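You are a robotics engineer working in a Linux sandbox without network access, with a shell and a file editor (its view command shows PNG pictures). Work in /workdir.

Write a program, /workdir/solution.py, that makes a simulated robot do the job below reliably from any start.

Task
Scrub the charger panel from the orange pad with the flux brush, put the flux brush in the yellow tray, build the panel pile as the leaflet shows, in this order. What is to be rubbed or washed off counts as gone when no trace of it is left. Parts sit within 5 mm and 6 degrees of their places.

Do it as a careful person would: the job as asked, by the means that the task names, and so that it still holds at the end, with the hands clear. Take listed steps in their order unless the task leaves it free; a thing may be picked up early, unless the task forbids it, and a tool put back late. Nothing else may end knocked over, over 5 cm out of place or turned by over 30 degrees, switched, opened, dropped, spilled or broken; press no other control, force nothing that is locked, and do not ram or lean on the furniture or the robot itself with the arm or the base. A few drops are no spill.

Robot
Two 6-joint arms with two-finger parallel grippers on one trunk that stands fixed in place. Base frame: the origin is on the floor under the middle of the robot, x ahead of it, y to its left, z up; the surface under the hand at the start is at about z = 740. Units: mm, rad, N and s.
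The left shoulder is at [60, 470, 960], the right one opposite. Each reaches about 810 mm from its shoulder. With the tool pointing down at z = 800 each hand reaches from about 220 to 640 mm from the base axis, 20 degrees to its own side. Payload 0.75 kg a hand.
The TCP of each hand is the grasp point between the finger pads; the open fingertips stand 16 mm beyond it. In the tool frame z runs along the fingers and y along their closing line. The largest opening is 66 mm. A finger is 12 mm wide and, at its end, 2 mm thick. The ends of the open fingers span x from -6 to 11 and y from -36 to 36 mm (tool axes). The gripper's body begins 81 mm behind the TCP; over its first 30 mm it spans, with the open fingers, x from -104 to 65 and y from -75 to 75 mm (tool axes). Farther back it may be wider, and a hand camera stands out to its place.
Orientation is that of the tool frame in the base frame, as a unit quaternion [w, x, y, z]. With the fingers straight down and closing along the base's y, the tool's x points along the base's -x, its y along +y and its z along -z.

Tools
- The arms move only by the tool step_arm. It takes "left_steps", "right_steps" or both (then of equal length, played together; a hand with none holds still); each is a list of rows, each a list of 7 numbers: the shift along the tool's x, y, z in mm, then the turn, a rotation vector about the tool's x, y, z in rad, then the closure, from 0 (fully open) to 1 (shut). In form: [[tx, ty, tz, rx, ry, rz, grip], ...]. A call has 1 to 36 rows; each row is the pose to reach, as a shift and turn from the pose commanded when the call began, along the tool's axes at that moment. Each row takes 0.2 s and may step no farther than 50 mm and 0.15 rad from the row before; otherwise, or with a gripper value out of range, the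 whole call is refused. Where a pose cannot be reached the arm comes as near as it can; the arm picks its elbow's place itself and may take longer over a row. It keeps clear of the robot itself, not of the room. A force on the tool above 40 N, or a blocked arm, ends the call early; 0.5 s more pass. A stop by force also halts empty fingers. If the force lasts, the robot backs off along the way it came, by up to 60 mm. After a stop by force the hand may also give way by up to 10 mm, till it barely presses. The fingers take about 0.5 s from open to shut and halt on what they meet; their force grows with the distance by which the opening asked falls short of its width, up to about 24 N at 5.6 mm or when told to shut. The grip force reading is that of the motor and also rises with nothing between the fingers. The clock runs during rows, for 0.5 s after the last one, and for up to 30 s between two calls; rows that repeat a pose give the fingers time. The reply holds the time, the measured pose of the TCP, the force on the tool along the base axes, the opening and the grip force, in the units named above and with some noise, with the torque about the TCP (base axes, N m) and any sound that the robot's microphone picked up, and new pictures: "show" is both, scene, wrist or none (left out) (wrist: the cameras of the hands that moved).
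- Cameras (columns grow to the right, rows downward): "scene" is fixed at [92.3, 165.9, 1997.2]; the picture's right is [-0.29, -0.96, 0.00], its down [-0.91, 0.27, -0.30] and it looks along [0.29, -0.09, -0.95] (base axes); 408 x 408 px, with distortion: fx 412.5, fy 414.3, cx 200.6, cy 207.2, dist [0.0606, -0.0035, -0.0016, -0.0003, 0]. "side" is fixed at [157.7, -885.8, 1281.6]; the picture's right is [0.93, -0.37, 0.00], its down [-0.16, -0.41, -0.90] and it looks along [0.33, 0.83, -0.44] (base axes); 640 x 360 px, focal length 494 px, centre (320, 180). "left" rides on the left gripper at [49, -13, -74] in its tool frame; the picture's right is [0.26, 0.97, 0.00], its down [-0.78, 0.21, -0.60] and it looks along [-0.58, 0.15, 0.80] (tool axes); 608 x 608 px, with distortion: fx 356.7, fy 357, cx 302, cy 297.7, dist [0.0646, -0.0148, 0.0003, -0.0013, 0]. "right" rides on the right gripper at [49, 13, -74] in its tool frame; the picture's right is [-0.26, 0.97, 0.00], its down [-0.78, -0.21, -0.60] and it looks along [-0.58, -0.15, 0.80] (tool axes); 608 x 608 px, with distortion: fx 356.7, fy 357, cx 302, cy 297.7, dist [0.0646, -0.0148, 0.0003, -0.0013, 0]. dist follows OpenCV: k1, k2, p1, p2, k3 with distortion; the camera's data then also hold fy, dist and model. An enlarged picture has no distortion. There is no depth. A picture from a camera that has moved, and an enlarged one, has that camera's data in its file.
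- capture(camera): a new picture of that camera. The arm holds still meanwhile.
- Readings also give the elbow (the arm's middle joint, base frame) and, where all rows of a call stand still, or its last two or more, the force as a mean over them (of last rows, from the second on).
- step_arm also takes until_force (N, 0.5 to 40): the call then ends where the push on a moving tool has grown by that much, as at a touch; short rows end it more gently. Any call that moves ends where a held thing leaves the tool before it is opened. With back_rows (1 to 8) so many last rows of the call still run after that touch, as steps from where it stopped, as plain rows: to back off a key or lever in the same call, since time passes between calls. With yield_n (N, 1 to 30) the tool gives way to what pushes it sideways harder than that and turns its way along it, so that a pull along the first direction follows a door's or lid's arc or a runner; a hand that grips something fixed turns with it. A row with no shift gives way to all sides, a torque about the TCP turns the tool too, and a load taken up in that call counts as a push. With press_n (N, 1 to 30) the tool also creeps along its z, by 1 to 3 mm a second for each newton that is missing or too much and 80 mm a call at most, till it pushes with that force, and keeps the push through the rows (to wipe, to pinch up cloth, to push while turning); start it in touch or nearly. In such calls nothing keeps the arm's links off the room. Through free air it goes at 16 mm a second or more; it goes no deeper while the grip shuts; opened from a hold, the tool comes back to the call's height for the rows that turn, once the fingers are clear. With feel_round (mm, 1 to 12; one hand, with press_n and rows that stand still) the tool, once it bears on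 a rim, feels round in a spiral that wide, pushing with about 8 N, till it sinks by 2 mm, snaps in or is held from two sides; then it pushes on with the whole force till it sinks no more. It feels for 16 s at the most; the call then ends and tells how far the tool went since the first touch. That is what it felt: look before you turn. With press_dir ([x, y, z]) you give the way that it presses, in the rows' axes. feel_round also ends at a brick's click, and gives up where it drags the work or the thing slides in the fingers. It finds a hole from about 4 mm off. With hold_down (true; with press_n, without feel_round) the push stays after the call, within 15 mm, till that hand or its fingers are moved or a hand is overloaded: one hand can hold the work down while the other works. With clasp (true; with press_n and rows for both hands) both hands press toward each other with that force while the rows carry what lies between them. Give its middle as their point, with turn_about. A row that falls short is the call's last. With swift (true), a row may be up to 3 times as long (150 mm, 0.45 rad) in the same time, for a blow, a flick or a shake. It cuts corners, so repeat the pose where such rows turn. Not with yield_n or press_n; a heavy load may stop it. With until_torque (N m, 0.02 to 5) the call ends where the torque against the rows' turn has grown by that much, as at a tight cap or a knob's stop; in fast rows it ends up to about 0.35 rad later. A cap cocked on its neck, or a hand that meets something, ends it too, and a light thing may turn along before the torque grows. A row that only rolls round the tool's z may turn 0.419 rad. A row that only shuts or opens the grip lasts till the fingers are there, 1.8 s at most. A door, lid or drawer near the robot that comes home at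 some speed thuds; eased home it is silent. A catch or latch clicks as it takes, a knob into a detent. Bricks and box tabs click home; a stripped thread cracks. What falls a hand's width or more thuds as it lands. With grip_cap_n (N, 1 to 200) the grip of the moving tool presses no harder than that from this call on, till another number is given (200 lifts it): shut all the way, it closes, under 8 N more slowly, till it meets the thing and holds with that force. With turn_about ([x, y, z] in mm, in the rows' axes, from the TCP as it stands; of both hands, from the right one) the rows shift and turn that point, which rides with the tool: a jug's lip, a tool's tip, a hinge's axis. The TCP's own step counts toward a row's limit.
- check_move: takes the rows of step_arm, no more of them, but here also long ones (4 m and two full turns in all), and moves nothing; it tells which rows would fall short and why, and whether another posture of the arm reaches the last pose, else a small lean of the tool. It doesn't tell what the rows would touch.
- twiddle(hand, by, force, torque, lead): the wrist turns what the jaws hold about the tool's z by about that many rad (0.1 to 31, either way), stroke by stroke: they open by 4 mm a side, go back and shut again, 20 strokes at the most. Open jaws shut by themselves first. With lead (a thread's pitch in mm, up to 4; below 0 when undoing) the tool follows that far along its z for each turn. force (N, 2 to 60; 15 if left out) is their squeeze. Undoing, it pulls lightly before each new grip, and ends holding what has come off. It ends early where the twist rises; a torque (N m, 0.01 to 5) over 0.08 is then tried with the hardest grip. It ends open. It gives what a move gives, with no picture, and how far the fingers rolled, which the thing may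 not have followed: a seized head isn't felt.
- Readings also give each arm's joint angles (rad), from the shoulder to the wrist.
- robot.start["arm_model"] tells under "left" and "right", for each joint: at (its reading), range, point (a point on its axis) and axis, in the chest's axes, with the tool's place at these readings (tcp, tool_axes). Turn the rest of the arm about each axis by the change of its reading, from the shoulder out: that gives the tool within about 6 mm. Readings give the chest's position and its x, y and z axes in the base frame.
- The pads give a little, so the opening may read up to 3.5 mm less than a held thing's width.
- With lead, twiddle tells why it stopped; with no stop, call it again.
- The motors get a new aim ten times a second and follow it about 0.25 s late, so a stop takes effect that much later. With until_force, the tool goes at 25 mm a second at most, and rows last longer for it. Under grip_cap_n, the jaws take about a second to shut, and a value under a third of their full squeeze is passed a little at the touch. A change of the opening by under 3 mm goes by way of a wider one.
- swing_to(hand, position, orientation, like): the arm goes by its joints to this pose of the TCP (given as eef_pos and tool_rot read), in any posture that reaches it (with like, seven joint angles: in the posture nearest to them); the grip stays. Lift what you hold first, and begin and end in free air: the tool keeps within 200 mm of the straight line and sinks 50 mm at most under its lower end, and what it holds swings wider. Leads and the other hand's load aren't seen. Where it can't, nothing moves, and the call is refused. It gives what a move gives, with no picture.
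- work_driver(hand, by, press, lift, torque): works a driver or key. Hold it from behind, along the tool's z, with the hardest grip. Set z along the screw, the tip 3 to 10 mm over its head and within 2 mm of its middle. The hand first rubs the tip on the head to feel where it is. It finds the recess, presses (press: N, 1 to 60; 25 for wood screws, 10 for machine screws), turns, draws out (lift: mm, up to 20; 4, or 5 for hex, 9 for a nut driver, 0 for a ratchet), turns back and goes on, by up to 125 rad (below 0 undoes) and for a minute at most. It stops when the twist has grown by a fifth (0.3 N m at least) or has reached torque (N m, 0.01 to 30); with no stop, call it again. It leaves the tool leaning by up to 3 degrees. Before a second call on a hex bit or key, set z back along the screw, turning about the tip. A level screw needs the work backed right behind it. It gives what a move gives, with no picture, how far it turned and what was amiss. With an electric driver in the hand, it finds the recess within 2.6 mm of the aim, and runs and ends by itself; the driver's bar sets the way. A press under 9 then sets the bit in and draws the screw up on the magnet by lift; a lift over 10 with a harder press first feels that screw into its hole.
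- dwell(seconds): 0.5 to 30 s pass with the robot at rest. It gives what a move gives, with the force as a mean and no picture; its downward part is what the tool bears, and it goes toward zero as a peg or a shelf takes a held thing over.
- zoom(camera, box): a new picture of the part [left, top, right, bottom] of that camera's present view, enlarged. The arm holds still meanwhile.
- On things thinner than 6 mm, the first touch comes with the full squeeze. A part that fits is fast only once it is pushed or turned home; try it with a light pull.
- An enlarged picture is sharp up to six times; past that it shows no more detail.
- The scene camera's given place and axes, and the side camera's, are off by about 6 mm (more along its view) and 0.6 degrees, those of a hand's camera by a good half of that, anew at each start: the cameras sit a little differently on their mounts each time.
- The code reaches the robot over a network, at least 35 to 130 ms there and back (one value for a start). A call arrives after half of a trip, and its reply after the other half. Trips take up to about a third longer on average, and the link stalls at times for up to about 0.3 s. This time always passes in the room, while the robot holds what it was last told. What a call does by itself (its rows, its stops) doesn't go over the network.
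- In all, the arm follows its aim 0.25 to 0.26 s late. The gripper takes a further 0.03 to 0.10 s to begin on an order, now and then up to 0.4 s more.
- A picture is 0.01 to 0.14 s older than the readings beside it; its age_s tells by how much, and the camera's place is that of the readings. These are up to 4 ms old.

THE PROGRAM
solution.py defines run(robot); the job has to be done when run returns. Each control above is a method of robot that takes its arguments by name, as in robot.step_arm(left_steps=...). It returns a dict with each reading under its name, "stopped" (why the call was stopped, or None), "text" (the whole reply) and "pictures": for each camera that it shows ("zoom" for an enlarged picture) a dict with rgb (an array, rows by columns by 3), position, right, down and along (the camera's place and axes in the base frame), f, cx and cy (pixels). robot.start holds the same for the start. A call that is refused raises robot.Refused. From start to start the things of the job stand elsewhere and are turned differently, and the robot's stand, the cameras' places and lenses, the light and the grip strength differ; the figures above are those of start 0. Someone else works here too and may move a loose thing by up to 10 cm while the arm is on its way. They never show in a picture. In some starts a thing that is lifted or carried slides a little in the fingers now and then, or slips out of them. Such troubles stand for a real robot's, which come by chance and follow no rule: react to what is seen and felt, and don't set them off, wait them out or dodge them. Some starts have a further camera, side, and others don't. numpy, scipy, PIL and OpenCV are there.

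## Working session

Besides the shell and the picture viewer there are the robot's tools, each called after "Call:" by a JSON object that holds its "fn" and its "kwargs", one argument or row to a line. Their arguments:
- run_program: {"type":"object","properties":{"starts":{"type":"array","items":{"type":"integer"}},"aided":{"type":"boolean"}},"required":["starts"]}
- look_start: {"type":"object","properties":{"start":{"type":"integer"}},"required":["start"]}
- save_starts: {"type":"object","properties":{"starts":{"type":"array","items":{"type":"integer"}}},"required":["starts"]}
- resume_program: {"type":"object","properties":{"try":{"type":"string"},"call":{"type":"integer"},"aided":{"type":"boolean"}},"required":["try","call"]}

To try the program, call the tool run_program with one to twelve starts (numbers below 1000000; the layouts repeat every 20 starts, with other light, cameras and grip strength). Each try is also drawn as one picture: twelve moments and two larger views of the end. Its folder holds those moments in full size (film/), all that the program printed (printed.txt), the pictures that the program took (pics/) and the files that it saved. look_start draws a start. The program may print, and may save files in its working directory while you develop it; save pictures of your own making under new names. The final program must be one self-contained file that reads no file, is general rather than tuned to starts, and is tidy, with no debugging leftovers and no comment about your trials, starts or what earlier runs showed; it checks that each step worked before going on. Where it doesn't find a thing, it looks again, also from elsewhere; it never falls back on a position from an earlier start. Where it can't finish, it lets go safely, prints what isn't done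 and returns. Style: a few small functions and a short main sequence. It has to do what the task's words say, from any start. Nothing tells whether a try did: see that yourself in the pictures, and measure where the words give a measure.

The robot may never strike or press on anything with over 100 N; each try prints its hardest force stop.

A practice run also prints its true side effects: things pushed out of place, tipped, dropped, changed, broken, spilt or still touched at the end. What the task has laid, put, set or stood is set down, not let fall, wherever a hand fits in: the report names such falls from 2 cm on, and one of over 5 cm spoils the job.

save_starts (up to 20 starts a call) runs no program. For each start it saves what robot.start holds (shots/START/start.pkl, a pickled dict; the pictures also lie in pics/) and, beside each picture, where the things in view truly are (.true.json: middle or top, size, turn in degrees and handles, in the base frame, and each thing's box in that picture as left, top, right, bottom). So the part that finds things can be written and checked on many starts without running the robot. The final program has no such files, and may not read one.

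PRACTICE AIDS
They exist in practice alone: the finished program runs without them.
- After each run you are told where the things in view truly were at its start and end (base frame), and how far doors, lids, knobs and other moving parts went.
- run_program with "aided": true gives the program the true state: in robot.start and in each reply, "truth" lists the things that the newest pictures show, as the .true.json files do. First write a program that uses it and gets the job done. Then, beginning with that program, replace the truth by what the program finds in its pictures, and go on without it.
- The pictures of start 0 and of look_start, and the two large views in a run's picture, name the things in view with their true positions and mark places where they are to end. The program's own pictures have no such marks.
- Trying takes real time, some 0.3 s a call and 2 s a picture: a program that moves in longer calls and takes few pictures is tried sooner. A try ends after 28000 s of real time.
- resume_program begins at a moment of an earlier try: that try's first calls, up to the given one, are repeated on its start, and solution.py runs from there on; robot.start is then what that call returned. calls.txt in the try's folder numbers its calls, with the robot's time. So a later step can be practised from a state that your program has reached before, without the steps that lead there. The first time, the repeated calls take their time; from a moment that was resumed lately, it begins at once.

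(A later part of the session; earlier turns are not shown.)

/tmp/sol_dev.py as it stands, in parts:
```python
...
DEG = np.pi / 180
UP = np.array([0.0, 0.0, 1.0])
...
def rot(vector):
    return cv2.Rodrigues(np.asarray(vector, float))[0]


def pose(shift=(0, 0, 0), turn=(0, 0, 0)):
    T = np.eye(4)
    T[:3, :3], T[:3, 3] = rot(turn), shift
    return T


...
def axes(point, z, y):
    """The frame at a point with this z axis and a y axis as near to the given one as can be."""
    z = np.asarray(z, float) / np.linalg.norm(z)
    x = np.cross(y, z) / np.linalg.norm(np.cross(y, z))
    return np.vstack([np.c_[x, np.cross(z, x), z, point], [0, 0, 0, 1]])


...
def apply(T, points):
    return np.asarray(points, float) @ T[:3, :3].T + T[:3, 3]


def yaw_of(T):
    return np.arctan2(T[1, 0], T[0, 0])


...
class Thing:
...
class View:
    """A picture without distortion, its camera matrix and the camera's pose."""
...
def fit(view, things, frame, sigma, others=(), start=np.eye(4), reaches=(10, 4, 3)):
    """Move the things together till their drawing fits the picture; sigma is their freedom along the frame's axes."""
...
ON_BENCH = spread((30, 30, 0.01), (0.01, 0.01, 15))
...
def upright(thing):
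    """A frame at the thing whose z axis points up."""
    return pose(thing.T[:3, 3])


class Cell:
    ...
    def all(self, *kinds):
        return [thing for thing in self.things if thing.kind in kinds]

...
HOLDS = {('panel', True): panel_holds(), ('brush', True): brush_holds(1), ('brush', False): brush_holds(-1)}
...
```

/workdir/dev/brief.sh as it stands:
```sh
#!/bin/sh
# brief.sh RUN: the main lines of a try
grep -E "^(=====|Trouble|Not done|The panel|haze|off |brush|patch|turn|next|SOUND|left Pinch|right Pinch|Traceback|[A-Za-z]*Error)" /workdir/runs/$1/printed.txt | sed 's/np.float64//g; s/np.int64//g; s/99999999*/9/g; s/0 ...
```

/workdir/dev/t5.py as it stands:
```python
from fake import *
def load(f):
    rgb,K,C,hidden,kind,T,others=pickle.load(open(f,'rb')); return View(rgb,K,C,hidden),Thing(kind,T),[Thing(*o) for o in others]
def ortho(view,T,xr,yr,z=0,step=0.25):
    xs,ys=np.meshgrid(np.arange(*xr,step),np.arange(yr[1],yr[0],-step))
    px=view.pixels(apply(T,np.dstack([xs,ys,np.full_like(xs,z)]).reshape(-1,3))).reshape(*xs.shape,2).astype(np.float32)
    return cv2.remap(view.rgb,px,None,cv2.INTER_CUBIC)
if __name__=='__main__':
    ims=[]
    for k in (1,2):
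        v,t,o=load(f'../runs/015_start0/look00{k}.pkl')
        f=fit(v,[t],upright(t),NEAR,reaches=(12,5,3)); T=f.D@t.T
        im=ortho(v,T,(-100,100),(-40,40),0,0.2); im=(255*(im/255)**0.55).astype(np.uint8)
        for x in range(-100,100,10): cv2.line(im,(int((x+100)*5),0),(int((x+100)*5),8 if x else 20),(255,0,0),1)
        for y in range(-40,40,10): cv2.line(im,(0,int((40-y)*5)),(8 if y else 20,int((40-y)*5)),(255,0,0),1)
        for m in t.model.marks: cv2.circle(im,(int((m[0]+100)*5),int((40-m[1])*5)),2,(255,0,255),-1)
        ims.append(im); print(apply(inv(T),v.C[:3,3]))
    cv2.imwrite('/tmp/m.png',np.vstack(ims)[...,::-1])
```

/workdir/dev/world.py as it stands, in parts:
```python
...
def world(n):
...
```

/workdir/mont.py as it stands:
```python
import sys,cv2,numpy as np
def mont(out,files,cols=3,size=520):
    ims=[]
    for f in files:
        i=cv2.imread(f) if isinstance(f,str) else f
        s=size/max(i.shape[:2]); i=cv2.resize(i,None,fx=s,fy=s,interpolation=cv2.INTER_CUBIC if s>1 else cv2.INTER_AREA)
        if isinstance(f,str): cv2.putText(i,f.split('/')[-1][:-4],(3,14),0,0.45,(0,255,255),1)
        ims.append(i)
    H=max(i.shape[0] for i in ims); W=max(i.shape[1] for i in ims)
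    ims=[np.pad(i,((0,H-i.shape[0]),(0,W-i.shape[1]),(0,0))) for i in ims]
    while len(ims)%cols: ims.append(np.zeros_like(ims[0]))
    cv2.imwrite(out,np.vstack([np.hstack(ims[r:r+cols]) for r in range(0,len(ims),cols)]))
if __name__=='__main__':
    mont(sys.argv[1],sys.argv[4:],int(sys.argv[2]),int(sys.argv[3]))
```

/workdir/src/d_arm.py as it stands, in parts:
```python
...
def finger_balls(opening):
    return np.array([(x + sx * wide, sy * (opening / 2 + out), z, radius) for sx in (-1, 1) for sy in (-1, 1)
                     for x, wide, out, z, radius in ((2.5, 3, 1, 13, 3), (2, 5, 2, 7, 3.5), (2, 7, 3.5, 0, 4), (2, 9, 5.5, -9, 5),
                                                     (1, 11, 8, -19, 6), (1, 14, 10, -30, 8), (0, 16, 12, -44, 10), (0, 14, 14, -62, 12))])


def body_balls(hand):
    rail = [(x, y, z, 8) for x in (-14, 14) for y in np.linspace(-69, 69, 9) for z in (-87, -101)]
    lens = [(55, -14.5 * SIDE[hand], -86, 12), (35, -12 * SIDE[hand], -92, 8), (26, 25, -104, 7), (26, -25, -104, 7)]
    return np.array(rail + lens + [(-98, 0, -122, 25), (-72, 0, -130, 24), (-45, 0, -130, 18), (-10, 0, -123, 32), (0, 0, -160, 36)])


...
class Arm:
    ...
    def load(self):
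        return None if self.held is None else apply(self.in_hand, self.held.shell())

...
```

Call:
{"fn": "run_program", "kwargs": {
  "starts": [44,21]
}}

```text
start 44: the program ran to its end; ended at 1342 s after 726 calls; force stops 0; side effects: none; picture: runs/031_start44/film.png
truly, at the start (base frame, mm): flux brush middle [226.0, -330.0, 747.0], turned 79.0 degrees; charger panel middle [233.0, 0.0, 754.0], turned 92.0 degrees; yellow tray top [492.0, -427.0, 744.0], turned -102.0 degrees; panel carrier middle [418.0, 0.0, 778.0], turned -87.0 degrees; charger panel middle [347.0, -233.0, 749.0], turned -90.0 degrees; charger panel middle [470.0, -229.0, 749.0], turned -85.0 degrees; separator sheet middle [323.0, 336.0, 838.0], turned 7.0 degrees; charger panel middle [249.0, 193.0, 749.0], turned -92.0 degrees; charger panel middle [353.0, 215.0, 749.0], turned -89.0 degrees; separator sheet middle [318.0, 375.0, 838.0], turned 7.0 degrees; charger panel middle [599.0, 207.0, 749.0], turned -168.0 degrees; cardboard cover middle [312.0, 418.0, 838.0], turned 7.0 degrees; orange pad middle [233.0, 0.0, 742.0], turned -90.0 degrees; sheet holder middle [318.0, 379.0, 762.0], turned -83.0 degrees; leaflet middle [694.0, -90.0, 873.0], turned -84.0 degrees; bottom left small parts cabinet drawer middle [765.0, -4.0, 1079.0], slid to 0.0 (shut 0.0, open 125.0)
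truly, at the end (base frame, mm): flux brush middle [488.0, -426.0, 751.0], turned 166.0 degrees; charger panel middle [358.0, -21.0, 796.0], turned -87.0 degrees; yellow tray top [492.0, -427.0, 744.0], turned -102.0 degrees; panel carrier middle [404.0, -14.0, 778.0], turned -86.0 degrees; charger panel middle [448.0, -9.0, 755.0], turned -86.0 degrees; charger panel middle [447.0, -11.0, 775.0], turned -86.0 degrees; separator sheet middle [403.0, -13.0, 765.0], turned 94.0 degrees; charger panel middle [360.0, -19.0, 755.0], turned -86.0 degrees; charger panel middle [359.0, -17.0, 775.0], turned -86.0 degrees; separator sheet middle [402.0, -15.0, 785.0], turned -86.0 degrees; charger panel middle [448.0, -14.0, 796.0], turned -86.0 degrees; cardboard cover middle [403.0, -15.0, 807.0], turned 94.0 degrees; sheet holder middle [318.0, 379.0, 762.0], turned -83.0 degrees
truly, parts that move: bottom left small parts cabinet drawer slides from 0 (shut) to 125 (open) mm: 0 at the start, 0 to 0 on the way, 0 at the end; third left small parts cabinet drawer slides from 0 (shut) to 125 (open) mm: 0 at the start, 0 to 0 on the way, 0 at the end; bottom right small parts cabinet drawer slides from 0 (shut) to 125 (open) mm: 0 at the start, 0 to 0 on the way, 0 at the end; bottom second small parts cabinet drawer slides from 0 (shut) to 125 (open) mm: 0 at the start, 0 to 0 on the way, 0 at the end
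off [-0.4  0.1 -0.5 -0.1 -0.1  0.1] F [0.9, -0.4, -9.6]
snap 133
width 2.0
snap 134
look 135 panel 4/4 [-1.5 -3.  -2.6 -0.  -1.6  1.8]
look 136 panel 4/4 [-1.5 -3.1 -2.6 -0.  -1.6  1.8]
above t=1236 off [ 0.4  0.6 -0.5  0.2  0.1 -0. ] F [7.2, 14.8, -6.0]
down t=1238 off [ 0.8  1.6  0.6  0.5 -0.2  0.2] F [0.3, 0.9, 3.2]
down t=1239 off [-1.6  2.   1.   0.3  0.3  0. ] F [-2.3, -3.3, 4.9]
low t=1242 off [-1.2  0.4  0.6  0.5  0.7 -0.1] F [-5.2, -11.4, 4.9]
snap 137
free t=1243 off [-0.1  0.6  1.2  0.1 -0.1 -0. ] F [-6.2, -13.5, 4.1]
look 138 panel 79/79 [ 1.7 -5.5  0.   0.  -0.  -1.8]
next move [ 241.7 -215.5  740.     0.    -0.    -1.6] ['right', (2, array([[  0. ,   0. ,  -1. ],
       [-14.7, -10.5,  21.5]])), '']
look 139 panel 71/71 [0.5 0.8 0.9 0.2 0.6 0.4]
look 140 panel 37/43 [ 0.3  0.2  0.3  0.  -0.2 -0.1]
landed t=1265 off [ 0.2  1.5 -0.   0.3 -0.1  0. ] F [1.0, 0.3, 4.4]
   then t=1265 off [ 0.2  1.5 -0.   0.3 -0.1  0. ] F [1.0, 0.3, 4.4]
width 22.6
look 141 panel 23/29 [-0.2  1.9 -0.2 -0.   0.2 -0.1]
look 142 carrier 14/16 [-0.5  0.7  0.   0.  -0.  -0.5]
look 143 panel 23/28 [ 0.2 -0.   0.6 -1.9  0.8  1.3]
over goal t=1287 off [ 0.6  0.5 -0.9  0.2 -0.1 -0.3] F [12.3, 18.1, -6.5]
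landed t=1289 off [-0.2  1.2  3.2  0.4 -0.3  0.2] F [-2.5, -3.8, 4.9]
   then t=1290 off [ 0.8  1.4  3.   0.3 -0.1  0.1] F [-3.1, -6.3, 5.1]
look 144 carrier 158/162 [-0.  -0.1  0.   0.   0.  -0.1]
look 145 panel 79/79 [-0.3 -2.1  0.  -0.   0.  -1.7]
off panel [ 2.03 -0.41 -0.    0.   -0.   -1.59]
===== step 11 t=1299.2 calls=702 cpu=165 wall=18:16:03
left Pinch(point=(0, 93, 0), inward=(0, -1, 0), span=172, sink=11, angle=np.float64(0.0), side=1) 14.999999999999998 40.0
look 146 cover 21/22 [-0.4 -0.1  0.1 -0.4  0.1 -0. ]
at sheet t=1310 off [ 0.8  0.4  0.9  0.  -0.1  0.2] F [0.6, -1.5, 5.1]
width 2.9
look 147 carrier 17/22 [ 0.3 -1.6 -0.   0.   0.   0.2]
look 148 cover 31/32 [-0.4 -1.   0.6  0.1 -0.2  0.3]
above t=1326 off [ 0.   0.2 -0.1 -0.2  0.1  0.1] F [-0.4, 5.5, 4.7]
down t=1327 off [ 0.1  0.4  0.2  0.2 -0.  -0. ] F [-3.4, 11.7, 5.0]
down t=1328 off [ 0.1 -0.3  0.9  0.3  0.  -0.1] F [-2.9, 12.0, 5.0]
low t=1333 off [-0.6 -1.1  1.3  0.  -0.1 -0. ] F [0.7, -4.8, -7.4]
snap 149
free t=1335 off [ 0.5 -0.8  1.5 -0.3 -0.2 -0.1] F [0.5, -1.9, 4.1]
look 150 carrier 60/60 [-0.1  1.6  0.  -0.  -0.   0. ]
look 151 cover 33/34 [ 0.2 -0.   0.   0.  -0.   0.1]
off cover [-1.62 -0.14  0.    0.   -0.    0.1 ]
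The panel is scrubbed, the brush lies in the tray and the pile is built.

start 21: the simulator could not run this start; take another
```

```bash
cd /workdir; ls runs | tail -3; dev/brief.sh 031_start44 110
```

```text
030_start24
031_start21
031_start44
===== step 0 t=0.0 calls=0 cpu=1 wall=17:31:04
===== step 1 t=103.0 calls=43 cpu=31 wall=17:34:01
brush hop inf 72.97697879604979 right [ 270. -360. 747. 0. 0. -0.52]
brush 68.7881885912634 right 1.7453292519943295
patch -41 roll 47.97 130.0
brush 68.7881885912634 right 1.7453292519943295
patch 0 roll 48. 119.9
brush 68.7881885912634 right 1.7453292519943295
patch 41 roll 40. 100.0
haze [11.44 4.57 12.19]
brush 68.7881885912634 right 1.7453292519943295
patch -41 roll 47.97 130.0
brush 68.7881885912634 right 1.7453292519943295
patch 41 roll 40. 100.0
haze [9.22 3.62 1.29]
brush 68.7881885912634 right 1.7453292519943295
patch -41 roll 47.97 130.0
brush 68.7881885912634 right 1.7453292519943295
patch -41 roll 47.97 130.0
haze [1.5 1.78 2.91]
brush 68.7881885912634 right 1.7453292519943295
patch 41 roll 40. 100.0
brush 68.7881885912634 right 1.7453292519943295
patch 0 roll 56. 110.0
brush 68.7881885912634 right 1.7453292519943295
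patch -41 roll 47.97 130.0
===== step 2 t=784.6 calls=391 cpu=74 wall=17:57:03
brush 0.7179334000374311 right 0.0
===== step 3 t=818.9 calls=411 cpu=76 wall=17:58:12
next move [ 346.1 -239.5 740. 0. 0. -1.6] ['right', (3, array([[ 0. , 0.21, -0.98],
Trouble: the carrier is not where it was.
next move [ 346.1 -238.2 739.7 -0. 0. -1.6] ['right', (2, array([[ 0. , 0. , -1. ],
off panel [-1.09 0.34 -0. -0. -0. -0.1 ]
===== step 4 t=911.1 calls=472 cpu=96 wall=18:02:01
next move [355.6 210. 740. -0. -0. -1.6] ['left', (2, array([[ 0. , 0. , -1. ],
Trouble: the panel is not where it was.
next move [250.7 189.2 740. -0. -0. -1.6] ['left', (2, array([[ 0. , 0. , -1. ],
off panel [ 2.03 1.22 0. -0. -0. -0.2 ]
===== step 5 t=980.8 calls=513 cpu=119 wall=18:04:52
left Pinch(point=(0, 93, 0), inward=(0, -1, 0), span=172, sink=2, angle=(0.0), side=1) 25.0 42.9
off separator [ 0.1 -0.19 -0. 0. 0. -0.02]
===== step 6 t=1026.2 calls=538 cpu=125 wall=18:06:30
next move [ 469.3 -236.1 740. 0. 0. -1.5] ['right', (2, array([[ 0. , 0. , -1. ],
off panel [ 1.34 -0.55 -0. -0. 0. -0.11]
===== step 7 t=1067.7 calls=566 cpu=132 wall=18:08:10
next move [427.7 235.6 740. 0. 0. -1.5] ['left', (2, array([[ 0. , 0. , -1. ],
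off panel [ 0.84 0.45 0. -0. -0. -0.02]
===== step 8 t=1105.7 calls=590 cpu=138 wall=18:09:40
left Pinch(point=(0, 93, 0), inward=(0, -1, 0), span=172, sink=2, angle=(0.0), side=-1) 20.0 40.0
off separator [-2.03 -0.09 0. -0. 0. -0.15]
===== step 9 t=1144.9 calls=611 cpu=143 wall=18:11:08
next move [602.3 200.1 740. -0. -0. -2.9] ['left', (6, array([[ 0. , 0.41, -0.91],
off panel [ 1.86 0.43 0. 0. -0. -0.11]
===== step 10 t=1195.5 calls=642 cpu=147 wall=18:12:53
next turn_over [231.1 -4.6 762.6 2.2 2.3 0. ] ['right', '', '', '', '', '']
turn right Pinch(point=(-80, 32, 0.8), inward=(1, 0, 0), span=160, sink=0, angle=0.0, side=-1) 35.0 [ 240. -21
next move [ 241.7 -215.5 740. 0. -0. -1.6] ['right', (2, array([[ 0. , 0. , -1. ],
off panel [ 2.03 -0.41 -0. 0. -0. -1.59]
===== step 11 t=1299.2 calls=702 cpu=165 wall=18:16:03
left Pinch(point=(0, 93, 0), inward=(0, -1, 0), span=172, sink=11, angle=(0.0), side=1) 14.98 40.0
off cover [-1.62 -0.14 0. 0. -0. 0.1 ]
The panel is scrubbed, the brush lies in the tray and the pile is built.
```

View /workdir/runs/031_start44/film.png

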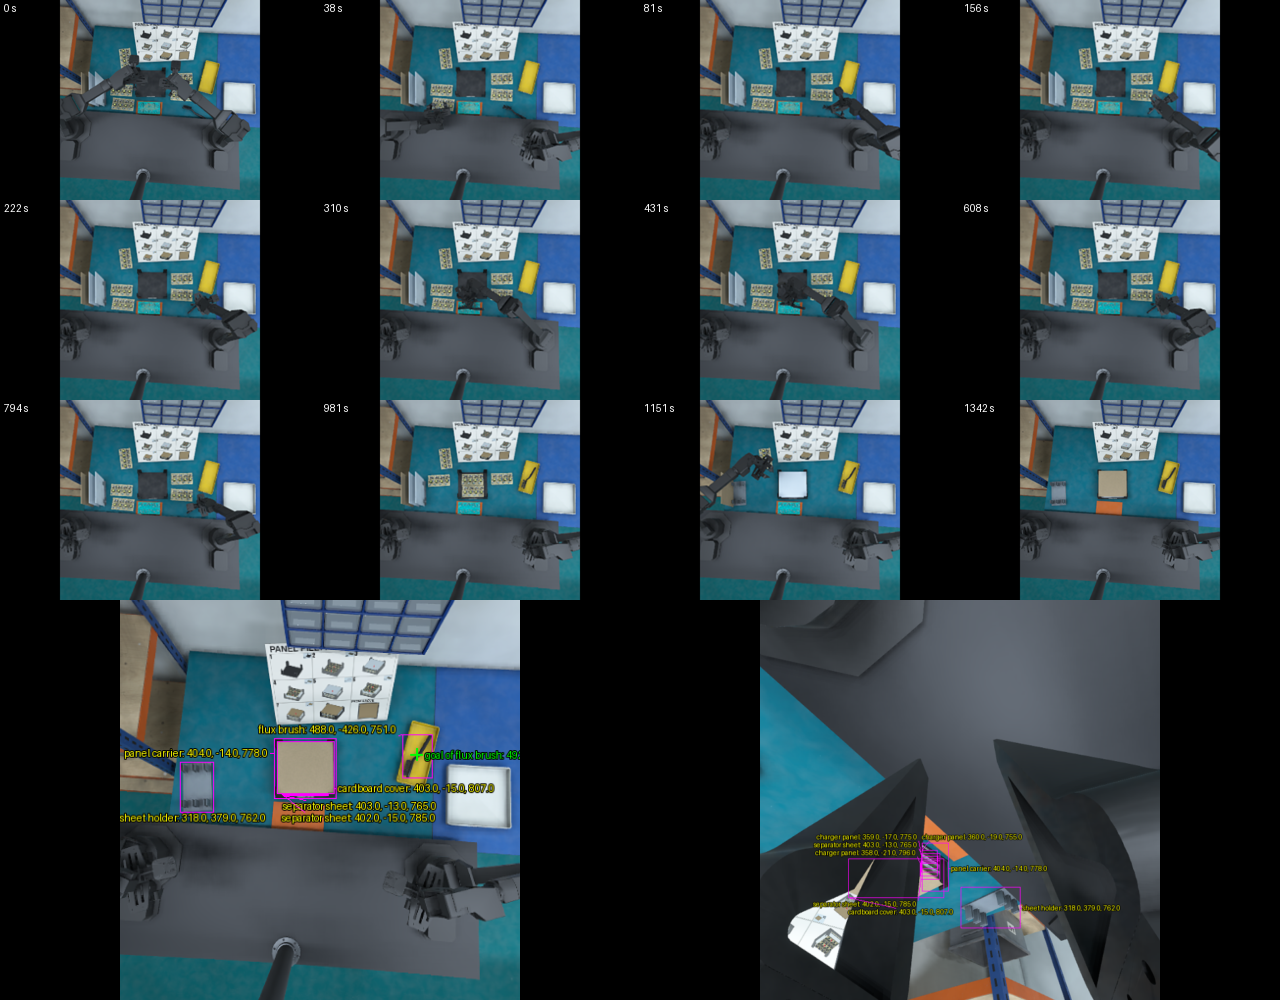

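```bash
cd /workdir && grep -E "^(touch|scrubbed|patch|haze)" runs/031_start44/printed.txt | sed 's/  */ /g' | cut -c1-90; awk '/step 3/,/step 4/' runs/031_start44/printed.txt | sed 's/  */ /g' | cut -c1-100 | head -32; ls runs/031_start21; tail -3 runs/031_start21/printed.txt
```

```text
patch -41 roll 47.99999999999997 130.0
touch 1 t=179 off [ 0.4 -0. 3.7 0.4 0.2 0.6] F [-1.6, -2.0, 8.1]
scrubbed t=198 off [ 3.8 0.9 0.7 1. -0.3 0.5] F [13.8, 17.7, -4.8]
patch 0 roll 48.00000000000001 119.99999999999999
touch 1 t=242 off [-0.2 -0. 3. 0.8 0.3 0.5] F [-6.1, -8.6, 5.3]
scrubbed t=264 off [ 0.5 0.2 -0.8 0.3 0.1 0.2] F [13.5, 16.7, -6.6]
patch 41 roll 40.00000000000001 100.0
touch 1 t=310 off [1.3 1.1 4.7 1. 0.1 0.3] F [-6.6, -8.3, 8.9]
scrubbed t=325 off [ 2.8 -0.4 0.4 0.1 -0. -0.1] F [13.1, 16.6, -3.9]
haze [11.44 4.57 12.19]
patch -41 roll 47.99999999999997 130.0
touch 1 t=376 off [ 0.5 -0.5 2.8 0.4 -0. 0.4] F [-5.3, -7.2, 8.5]
scrubbed t=395 off [ 2.7 -0.3 -0.2 0.6 -0.1 0.2] F [13.1, 16.6, -4.5]
patch 41 roll 40.00000000000001 100.0
touch 1 t=436 off [ 0.9 0.2 3.9 0.8 -0.1 0.5] F [-8.0, -12.4, 7.4]
scrubbed t=451 off [ 3.6 -0. 1.2 0.5 -0.1 -0.2] F [12.5, 14.4, -2.3]
haze [9.22 3.62 1.29]
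patch -41 roll 47.99999999999997 130.0
touch 1 t=501 off [0.3 0.3 2.6 0.4 0.1 0.3] F [-7.2, -12.2, 9.7]
touch 3 t=502 off [-1.2 0.5 2.5 0.1 0.2 0.6] F [-1.7, -1.7, 10.3]
touch 5 t=503 off [-1.7 -0.2 2.4 -0.1 0.4 0.6] F [-4.9, -5.3, 9.8]
touch 7 t=504 off [-1.6 -0.4 2.2 -0.1 0.3 0.6] F [-2.9, -3.8, 11.1]
touch 9 t=505 off [-1.8 -0.6 2.5 -0.1 0.4 0.6] F [-3.2, -1.2, 10.1]
touch 11 t=506 off [-1.9 -0.8 1.9 -0.2 0.4 0.7] F [-3.3, -2.3, 9.8]
patch -41 roll 47.99999999999997 130.0
touch 1 t=550 off [ 0.5 -0.5 1.6 0.4 0.2 0.6] F [0.0, 0.0, 7.1]
touch 3 t=551 off [0.2 1.5 3.3 0.4 0.2 0.4] F [-8.1, -13.6, 8.9]
scrubbed t=570 off [-1.2 0.1 -1.8 0.1 0.1 0.5] F [11.5, 14.4, -4.5]
haze [1.5 1.78 2.91]
patch 41 roll 40.00000000000001 100.0
touch 1 t=624 off [1. 0.7 5.5 0.7 0.5 0.1] F [-8.2, -13.1, 10.7]
scrubbed t=639 off [ 0.7 -0. 0.7 0.2 0.1 0. ] F [11.8, 13.5, -2.2]
patch 0 roll 56.00000000000001 110.0
touch 1 t=686 off [ 0.1 1.4 4. 0.6 -0.1 0.2] F [0.7, -1.1, 7.1]
scrubbed t=700 off [-0.3 1.5 -0.1 0.1 -0.1 0. ] F [10.1, 12.5, -3.2]
patch -41 roll 47.99999999999997 130.0
touch 1 t=745 off [0.3 0.6 1.9 0.5 0.1 0.5] F [-7.4, -9.4, 6.1]
touch 3 t=746 off [0.1 0.7 3.4 0.6 0.2 0.6] F [-6.3, -10.6, 7.2]
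scrubbed t=765 off [ 0.9 -1.3 -1.4 0. 0. 0.2] F [12.6, 15.7, -4.8]
===== step 3 t=818.9 calls=411 cpu=76 wall=17:58:12
next move [ 346.1 -239.5 740. 0. 0. -1.6] ['right', (3, array([[ 0. , 0.21, -0.98],
 [ 25.3 , -12.73, 21.88]])), '']
look 52 panel 75/75 [-0.1 0.4 -0.2 -0. 0.6 0.2]
look 53 panel 45/48 [-0. 0.9 -0.1 0.1 -0.3 0. ]
landed t=831 off [-0.6 -1.2 -0.6 -0.2 0.2 -0.1] F [-5.3, -4.8, 5.6]
 then t=831 off [-0.6 -1.2 -0.6 -0.2 0.2 -0.1] F [-5.3, -4.8, 5.6]
width 22.7
look 54 panel 28/36 [ 0.7 -0.3 -0.3 -0.2 -0.5 -0.4]
look 55 carrier 2/26 [-0.1 -4. -0. -0. -0. 1.2]
look 56 carrier 0/4 [0. 0. 0. 0. 0. 0.]
Trouble: the carrier is not where it was.
look 57 carrier 18/46 [ -1.9 -13.5 0. 0. 0. 1.4]
look 58 holder 74/87 [-0.6 -0.2 0. 0. 0. -0.8]
look 59 tray 26/28 [ 0. 0.1 -0. 0. 0. 0. ]
look 60 pad 28/28 [ 0.3 0.1 -0. 0. 0. -1.7]
look 61 panel 59/59 [-0.4 -0. 0. 0. -0. -0.4]
look 62 panel 79/79 [ 0.2 0. 0. 0. -0. -0. ]
look 63 panel 79/79 [-0.1 -0.1 0. 0. -0. -0.1]
look 64 panel 79/79 [-0.1 -0. 0. 0. -0. 0. ]
look 65 panel 79/79 [ 0.2 0.1 0. 0. -0. -0. ]
look 66 brush 43/44 [-0.1 -0.1 -0. 0. 0. -0. ]
look 67 carrier 46/46 [0. 0. 0. 0. 0. 0.]
look 68 panel 27/36 [-0.2 0. 0.1 0.1 0.4 0.1]
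over goal t=860 off [-0. 0.3 -0.2 0.1 -0. -0.3] F [-1.0, -1.4, -0.2]
landed t=861 off [ 0.5 -0.4 0.4 -0.2 -0.2 0.1] F [-3.6, -2.5, 6.6]
 then t=861 off [ 0.5 -0.4 0.4 -0.2 -0.2 0.1] F [-3.6, -2.5, 6.6]
next move [ 346.1 -238.2 739.7 -0. 0. -1.6] ['right', (2, array([[ 0. , 0. , -1. ],
 [ 25.3, -10.5, 21.5]])), '']
look 69 panel 75/75 [ 0.2 -0.4 0.6 -0. 0.2 0.2]
look 70 panel 42/49 [ 0. 0.3 -0.2 -0. -0.1 0. ]
landed t=882 off [ 1.3 0.8 1. -0. -0.3 0.1] F [1.7, 0.5, 4.4]
log.txt
look001.jpg
look001.pkl
look002.jpg
look002.pkl
look003.jpg
look003.pkl
look004.jpg
look004.pkl
look005.jpg
look005.pkl
look006.jpg
look006.pkl
look007.jpg
look007.pkl
look008.jpg
look008.pkl
look009.jpg
look009.pkl
look010.jpg
look010.pkl
look011.jpg
look011.pkl
look012.jpg
look012.pkl
look013.jpg
look013.pkl
look014.jpg
look014.pkl
look015.jpg
look015.pkl
look016.jpg
look016.pkl
look017.jpg
look017.pkl
look018.jpg
look018.pkl
look019.jpg
look019.pkl
look020.jpg
look020.pkl
look021.jpg
look021.pkl
look022.jpg
look022.pkl
look023.jpg
look023.pkl
look024.jpg
look024.pkl
look025.jpg
look025.pkl
look026.jpg
look026.pkl
look027.jpg
look027.pkl
look028.jpg
look028.pkl
look029.jpg
look029.pkl
look030.jpg
look030.pkl
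look031.jpg
look031.pkl
look032.jpg
look032.pkl
look033.jpg
look033.pkl
look034.jpg
look034.pkl
look035.jpg
look035.pkl
look036.jpg
look036.pkl
look037.jpg
look037.pkl
look038.jpg
look038.pkl
look039.jpg
look039.pkl
look040.jpg
look040.pkl
look041.jpg
look041.pkl
look042.jpg
look042.pkl
look043.jpg
look043.pkl
look044.jpg
look044.pkl
look045.jpg
look045.pkl
look046.jpg
look046.pkl
look047.jpg
look047.pkl
look048.jpg
look048.pkl
look049.jpg
look049.pkl
look050.jpg
look050.pkl
look051.jpg
look051.pkl
look052.jpg
look052.pkl
look053.jpg
look053.pkl
look054.jpg
look054.pkl
look055.jpg
look055.pkl
look056.jpg
look056.pkl
look057.jpg
look057.pkl
look058.jpg
look058.pkl
look059.jpg
look059.pkl
look060.jpg
look060.pkl
look061.jpg
look061.pkl
look062.jpg
look062.pkl
look063.jpg
look063.pkl
look064.jpg
look064.pkl
look065.jpg
look065.pkl
look066.jpg
look066.pkl
look067.jpg
look067.pkl
look068.jpg
look068.pkl
look069.jpg
look069.pkl
look070.jpg
look071.jpg
look071.pkl
look072.jpg
look072.pkl
look073.jpg
look073.pkl
look074.jpg
look074.pkl
look075.jpg
look075.pkl
look076.jpg
look076.pkl
look077.jpg
look077.pkl
look078.jpg
look078.pkl
look079.jpg
look079.pkl
look080.jpg
look080.pkl
look081.jpg
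look081.pkl
look082.jpg
look082.pkl
look083.jpg
look083.pkl
look084.jpg
look084.pkl
look085.jpg
look085.pkl
look086.jpg
look086.pkl
look087.jpg
look087.pkl
look088.jpg
look088.pkl
look089.jpg
look089.pkl
look090.jpg
look091.jpg
look091.pkl
look092.jpg
look092.pkl
look093.jpg
look093.pkl
look094.jpg
look094.pkl
look095.jpg
look096.jpg
look097.jpg
look098.jpg
look098.pkl
look099.jpg
look100.jpg
look100.pkl
look101.jpg
look101.pkl
look102.jpg
look102.pkl
look103.jpg
look103.pkl
look104.jpg
look104.pkl
look105.jpg
look105.pkl
look106.jpg
look106.pkl
look107.jpg
look107.pkl
look108.jpg
look108.pkl
look109.jpg
look109.pkl
look110.jpg
look110.pkl
look111.jpg
look111.pkl
look112.jpg
look112.pkl
look113.jpg
look113.pkl
look114.jpg
look114.pkl
look115.jpg
look115.pkl
look116.jpg
look116.pkl
look117.jpg
look117.pkl
look118.jpg
look118.pkl
look119.jpg
look119.pkl
look120.jpg
look120.pkl
look121.jpg
look121.pkl
look122.jpg
look123.jpg
look123.pkl
look124.jpg
look124.pkl
pics
printed.txt
solution.py
state0.pkl
state1.pkl
state10.pkl
state11.pkl
state2.pkl
state3.pkl
state4.pkl
state5.pkl
state6.pkl
state7.pkl
state8.pkl
state9.pkl
look 124 cover 32/34 [-0.6  0.   0.  -0.  -0.  -0.2]
off cover [-0.01  0.45 -0.   -0.    0.    0.19]
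The panel is scrubbed, the brush lies in the tray and the pile is built.
```

```bash
cd /workdir && dev/brief.sh 031_start21 110; df -h /workdir | tail -1; du -sh runs; free -m | head -2
```

```text
===== step 0 t=0.0 calls=0 cpu=1 wall=17:31:07
===== step 1 t=114.8 calls=46 cpu=31 wall=17:34:17
brush 20.411995918661 right 1.7453292519943295
Trouble: the brush is not where it was.
brush 20.411995918661 right 1.7453292519943295
Trouble: the brush is not where it was.
brush 20.411995918661 right 1.7453292519943295
patch -41 roll 16.0 0.0
patch 0 roll 16.0 0.0
patch 41 roll 24. 0.0
haze [3.61 1.53 1.38]
patch 41 roll 24. 0.0
patch 0 roll 16.0 0.0
patch -41 roll 16.0 0.0
===== step 2 t=302.3 calls=147 cpu=65 wall=17:40:44
===== step 3 t=325.5 calls=159 cpu=66 wall=17:41:26
next move [500.2 261.8 740. 0. 0. -1.6] ['left', (14, array([[ 0. , 0.63, -0.78],
off panel [ 1.51 -0.33 -0. -0. 0. -0.22]
===== step 4 t=369.3 calls=187 cpu=72 wall=17:42:42
next move [638.7 261.3 740. 0. 0. -1.5] ['left', (3, array([[ 0. , 0.21, -0.98],
off panel [ 2.47 0.9 0. -0. 0. 0.04]
===== step 5 t=414.7 calls=216 cpu=78 wall=17:44:02
left Pinch(point=(0, 93, 0), inward=(0, -1, 0), span=172, sink=2, angle=(0.0), side=-1) 20.0 33.9
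off separator [ 1.24 0.32 0. -0. -0. 0.15]
===== step 6 t=451.9 calls=238 cpu=80 wall=17:45:10
next move [370.1 263.1 740. 0. 0. -1.5] ['left', (10, array([[ 0. , 0.53, -0.85],
off panel [-0.2 -0.34 0. 0. 0. 0.21]
===== step 7 t=493.3 calls=263 cpu=87 wall=17:46:41
next move [ 480.9 -178.7 740. 0. 0. -1.6] ['right', (6, array([[ 0. , 0.41, -0.91],
off panel [-1.5 0.28 -0. 0. 0. 0.22]
===== step 8 t=538.4 calls=293 cpu=92 wall=17:48:17
left Pinch(point=(0, 93, 0), inward=(0, -1, 0), span=172, sink=2, angle=(0.0), side=-1) 14.98 22.0
off separator [-0.16 0.59 0. -0. -0. 0.09]
===== step 9 t=572.7 calls=314 cpu=95 wall=17:49:33
next turn_over [364.6 30.8 762.6 -2.2 -2.2 -0. ] ['right', '', '', '', '', '']
turn right Pinch(point=(-7.5, -43, 0.8), inward=(0, (1), 0), span=86, sink=0, angle=0.0, side=1) 45.0 [ 390. -
next move [ 391.3 -143.2 740. -0. 0. -0. ] ['right', (14, array([[ 0. , 0.53, -0.85],
off panel [-1.77 1.57 -0. -0. 0. 0.21]
===== step 10 t=668.5 calls=369 cpu=105 wall=17:52:52
next move [ 619.9 -180.4 740. 0. -0. 1.3] ['right', (6, array([[ 0. , -0.41, -0.91],
next move [ 390. -150. 740. 0. 0. 0.] ['right', (6, array([[ 0. , 0.41, -0.91],
off panel [-1.42 1.34 0. -0. 0. 0.14]
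===== step 11 t=753.1 calls=419 cpu=114 wall=17:55:41
left Pinch(point=(0, 93, 0), inward=(0, -1, 0), span=172, sink=11, angle=(0.0), side=-1) 10.0 22.0
off cover [-0.01 0.45 -0. -0. 0. 0.19]
The panel is scrubbed, the brush lies in the tray and the pile is built.
/dev/vda        252G  2.8G   79G   4% /
1.2G	runs
               total        used        free      shared  buff/cache   available
Mem:            3984         235        3827          13          89        3749
```

```bash
cd /workdir && awk '/step 1 /,/patch/' runs/031_start21/printed.txt | sed 's/  */ /g' | cut -c1-100 | grep -v "panel 79\|tray\|pad\|holder\|carrier"; cd dev; python - <<'EOF'
from fake import *
import glob
T0=None
for f in sorted(glob.glob('/workdir/runs/031_start44/look0[1-5]*.pkl')):
    rgb,K,C,h,kind,T,o=pickle.load(open(f,'rb'))
    if C[2,3]<1500 or kind not in('panel',): continue
    car=Thing('carrier',[t for k,t in o if k=='carrier'][0])
    v=View(rgb,K,C,h); r=fit(v,[car],upright(car),ON_BENCH,reaches=(45,20,8,3))
    print(f[-7:-4],r.good,r.visible,((r.D@car.T)-car.T)[:2,3].round(1),end='; ')
EOF
```

```text
===== step 1 t=114.8 calls=46 cpu=31 wall=17:34:17
brush 20.411995918661 right 1.7453292519943295
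look 12 brush 23/23 [-0.7 0.1 -0.1 -0.1 0.1 0.4]
look 13 brush 13/24 [-0.1 -1. -0. -0. 0. 0.6]
look 14 brush 13/24 [ 0. -0.8 -0. -0. 0. 0.5]
Trouble: the brush is not where it was.
look 19 panel 59/59 [-0.7 -0.3 -0. 0. -0. 0.4]
look 21 panel 78/79 [ 0.1 0.1 0. 0. -0. -0. ]
look 25 brush 44/44 [ 0.9 0.3 0. 0. -0. -0.6]
brush 20.411995918661 right 1.7453292519943295
look 27 brush 24/24 [-0.9 -0.1 -0.1 -0.1 0.1 0.4]
look 28 brush 13/24 [-0.5 -1. -0.1 0. 0. 0.9]
look 29 brush 13/24 [-0.5 -1. -0.1 0. 0. 0.9]
Trouble: the brush is not where it was.
look 34 panel 59/59 [ 0. -0. -0. 0. 0. -0.]
look 36 panel 76/76 [ 0. 0. 0. 0. -0. -0.]
look 40 brush 44/44 [ 0.9 0. 0. 0. -0. -0.5]
brush 20.411995918661 right 1.7453292519943295
look 41 brush 25/25 [-0.4 0.5 -0.1 -0.1 0.1 0.5]
look 42 brush 13/23 [-0.8 -1.7 -0.1 0. 0. 0.7]
landed t=175 off [-1.2 -0.8 -0.2 -0.1 0.3 0.1] F [1.2, 0.7, 4.3]
 then t=175 off [-1.2 -0.8 -0.2 -0.1 0.3 0.1] F [1.2, 0.7, 4.3]
width 10.6
patch -41 roll 16.0 0.0
016 7 7 [-1.3 -0.4]; 019 4 5 [-13.2 -11.1]; 022 3 4 [-13.2 -11.9]; 023 14 14 [-13.5 -11.6]; 026 8 8 [-14.1 -12.6]; 029 7 7 [-14.2 -13. ]; 030 15 15 [-14.8 -12.7]; 033 7 7 [-15.3 -13.5]; 036 7 7 [-15.9 -14.7]; 037 15 15 [-15.2 -13.7]; 040 3 4 [-15.  -13.9]; 043 6 6 [-15.4 -14. ]; 046 7 7 [-15.9 -15.1]; 
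```

```bash
cd /workdir && python mont.py /tmp/m.png 3 520 runs/031_start21/look012.jpg runs/031_start21/look013.jpg runs/031_start44/look013.jpg; cat dev/t16.py | head -30; cd dev; python - <<'EOF'
from world import *
for n in range(20):
    c=world(n); print(n,*[f"{k}({t.T[0,3]:.0f},{t.T[1,3]:.0f},{yaw_of(t.T)/DEG:.0f})" for k in ('pad','brush','carrier','tray') for t in c.all(k)])
EOF
```

```text
from t5 import *
def show(f,sigma=None):
    v,t,o=load(f); o=[u for u in o if distance(u.T,t.T)<260 and u.kind!='leaflet']; scene=v.C[2,3]>1500
    r=fit(v,[t],upright(t),ON_BENCH if scene else NEAR,o,reaches=(12,5,3)); T=r.D@t.T; print(f,r.good,r.visible,(T[:3,3]-t.T[:3,3]).round(1))
    im=overlay(v,[Thing(t.kind,T)]) if 0 else v.rgb.copy(); dr=draw(v,[Thing(t.kind,T)]+o)[0]
    px=v.pixels(apply(T,t.shell())); lo=np.maximum(px.min(0)-25,0).astype(int); hi=np.minimum(px.max(0)+25,len(im)).astype(int); s=(hi-lo).max()
    for p in (r.matches[2] if r.matches else []): cv2.circle(dr,tuple(p.round().astype(int)),2,(255,0,255),-1)
    def crop(a): a=cv2.copyMakeBorder(a,0,s,0,s,cv2.BORDER_CONSTANT); return a[lo[1]:lo[1]+s,lo[0]:lo[0]+s]
    return [crop(im),crop(dr)]
if __name__=='__main__':
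    save('/tmp/m.png',sum([show(f) for f in sys.argv[1:]],[]),4,480)
0 pad(389,37,-87) brush(371,-242,96) carrier(575,34,-89) tray(585,-382,-83)
1 pad(370,33,-92) brush(367,-262,90) carrier(598,46,-88) tray(600,-373,-76)
2 pad(286,70,-88) brush(251,-192,90) carrier(480,93,-96) tray(485,-358,-90)
3 pad(385,-81,-94) brush(369,-303,103) carrier(584,-54,-90) tray(592,-498,-90)
4 pad(233,0,-90) brush(226,-330,79) carrier(418,0,-87) tray(441,-448,-90)
5 pad(290,104,-103) brush(257,-167,90) carrier(500,104,-93) tray(465,-352,-88)
6 pad(389,27,-95) brush(357,-217,90) carrier(589,41,104) tray(496,-392,-93)
7 pad(388,-10,-90) brush(362,-289,92) carrier(560,-7,-88) tray(566,-444,-90)
8 pad(332,99,-83) brush(310,-171,89) carrier(557,100,-85) tray(528,-329,-90)
9 pad(300,2,-104) brush(247,-269,90) carrier(517,-7,-82) tray(482,-450,-83)
10 pad(350,14,-87) brush(302,-222,89) carrier(540,40,-101) tray(483,-381,-103)
11 pad(396,-87,-96) brush(366,-367,94) carrier(592,-63,-83) tray(581,-509,-90)
12 pad(346,132,-99) brush(322,-85,90) carrier(548,140,-83) tray(596,-299,-88)
13 pad(276,-27,-92) brush(275,-313,97) carrier(481,-3,-90) tray(537,-436,-84)
14 pad(323,3,-89) brush(303,-201,92) carrier(555,28,0) tray(482,-370,-97)
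15 pad(305,105,-92) brush(272,-178,81) carrier(487,99,-89) tray(484,-338,-104)
16 pad(321,56,-90) brush(342,-208,89) carrier(540,40,-167) tray(476,-394,-81)
17 pad(297,93,-80) brush(259,-151,92) carrier(493,96,-98) tray(520,-338,-96)
18 pad(364,26,-106) brush(303,-192,93) carrier(564,55,-92) tray(580,-374,-82)
19 pad(288,-60,-90) brush(251,-319,87) carrier(467,-56,-84) tray(518,-486,-86)
```

View /tmp/m.png

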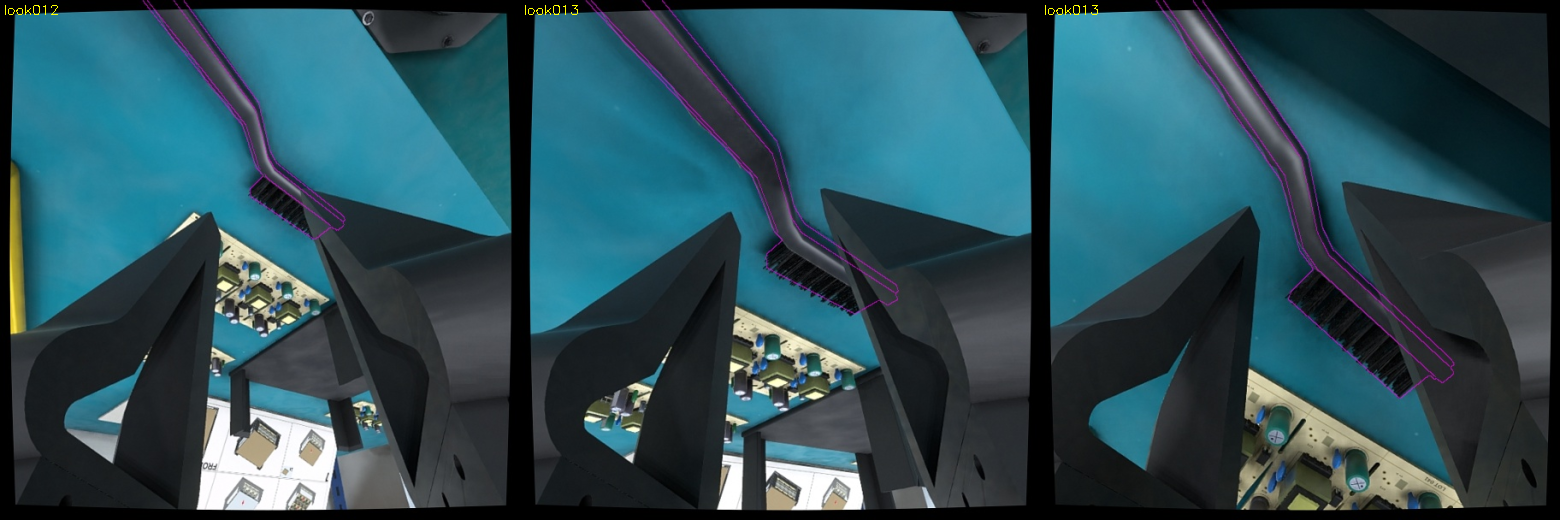

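```bash
cd /workdir/dev && python - <<'EOF'
from world import *
def head(lean,side):
    z=rot(-UP*lean*DEG)@[0,-1,0]
    return axes(np.array([57,-11.7,0])+z*8/np.cos(lean*DEG)*(1-0.35*np.sin(abs(lean)*DEG)),z,UP*side)@pose((-2.5,0,-16))
def balls(hand,G,op):
    b=np.vstack([finger_balls(op),body_balls(hand)]); return np.c_[apply(G,b[:,:3]),b[:,3]]
def gap(a,b): return (np.linalg.norm(a[:,None,:3]-b[None,:,:3],axis=-1)-a[:,None,3]-b[None,:,3]).min()
print('cols',[(l,s) for l in (0,15,30,45) for s in (1,-1)])
for h,(l,s) in zip(HOLDS['brush',True],itertools.product((0,10,20,30,-12,-24),(1,-1))):
    print(l,s,[round(min(gap(balls('right',h.G,24),balls('left',head(L,S),12)),gap(balls('right',h.G,11),balls('left',head(L,S),30)))) for L in (0,15,30,45) for S in (1,-1)])
print(head(30,1).round(2)); 
for L in (0,15,30,45): print(L,apply(head(L,1),[(-3.5,0,16),(8.5,0,16)]).round(1))
EOF
```

```text
cols [(0, 1), (0, -1), (15, 1), (15, -1), (30, 1), (30, -1), (45, 1), (45, -1)]
0 1 [11, 14, 18, 19, 22, 23, 23, 24]
0 -1 [12, 14, 20, 21, 24, 25, 26, 27]
10 1 [14, 16, 22, 23, 27, 28, 29, 30]
10 -1 [14, 16, 22, 24, 28, 29, 30, 31]
20 1 [16, 18, 25, 27, 30, 31, 32, 33]
20 -1 [16, 18, 25, 27, 31, 32, 33, 34]
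30 1 [18, 21, 27, 29, 32, 33, 34, 35]
30 -1 [18, 21, 28, 30, 33, 34, 34, 35]
-12 1 [9, 10, 13, 14, 15, 16, 16, 17]
-12 -1 [9, 11, 15, 15, 17, 18, 19, 19]
-24 1 [5, 5, 6, 7, 8, 8, 8, 9]
-24 -1 [6, 6, 8, 9, 10, 11, 11, 11]
[[ 0.87  0.   -0.5  59.02]
 [-0.5   0.   -0.87 -3.19]
 [ 0.    1.    0.    0.  ]
 [ 0.    0.    0.    1.  ]]
0 [[ 51.  -19.7   0. ]
 [ 63.  -19.7   0. ]]
15 [[ 49.3 -17.4   0. ]
 [ 60.8 -20.5   0. ]]
30 [[ 48.  -15.3   0. ]
 [ 58.4 -21.3   0. ]]
45 [[ 46.7 -13.5   0. ]
 [ 55.2 -22.    0. ]]
```

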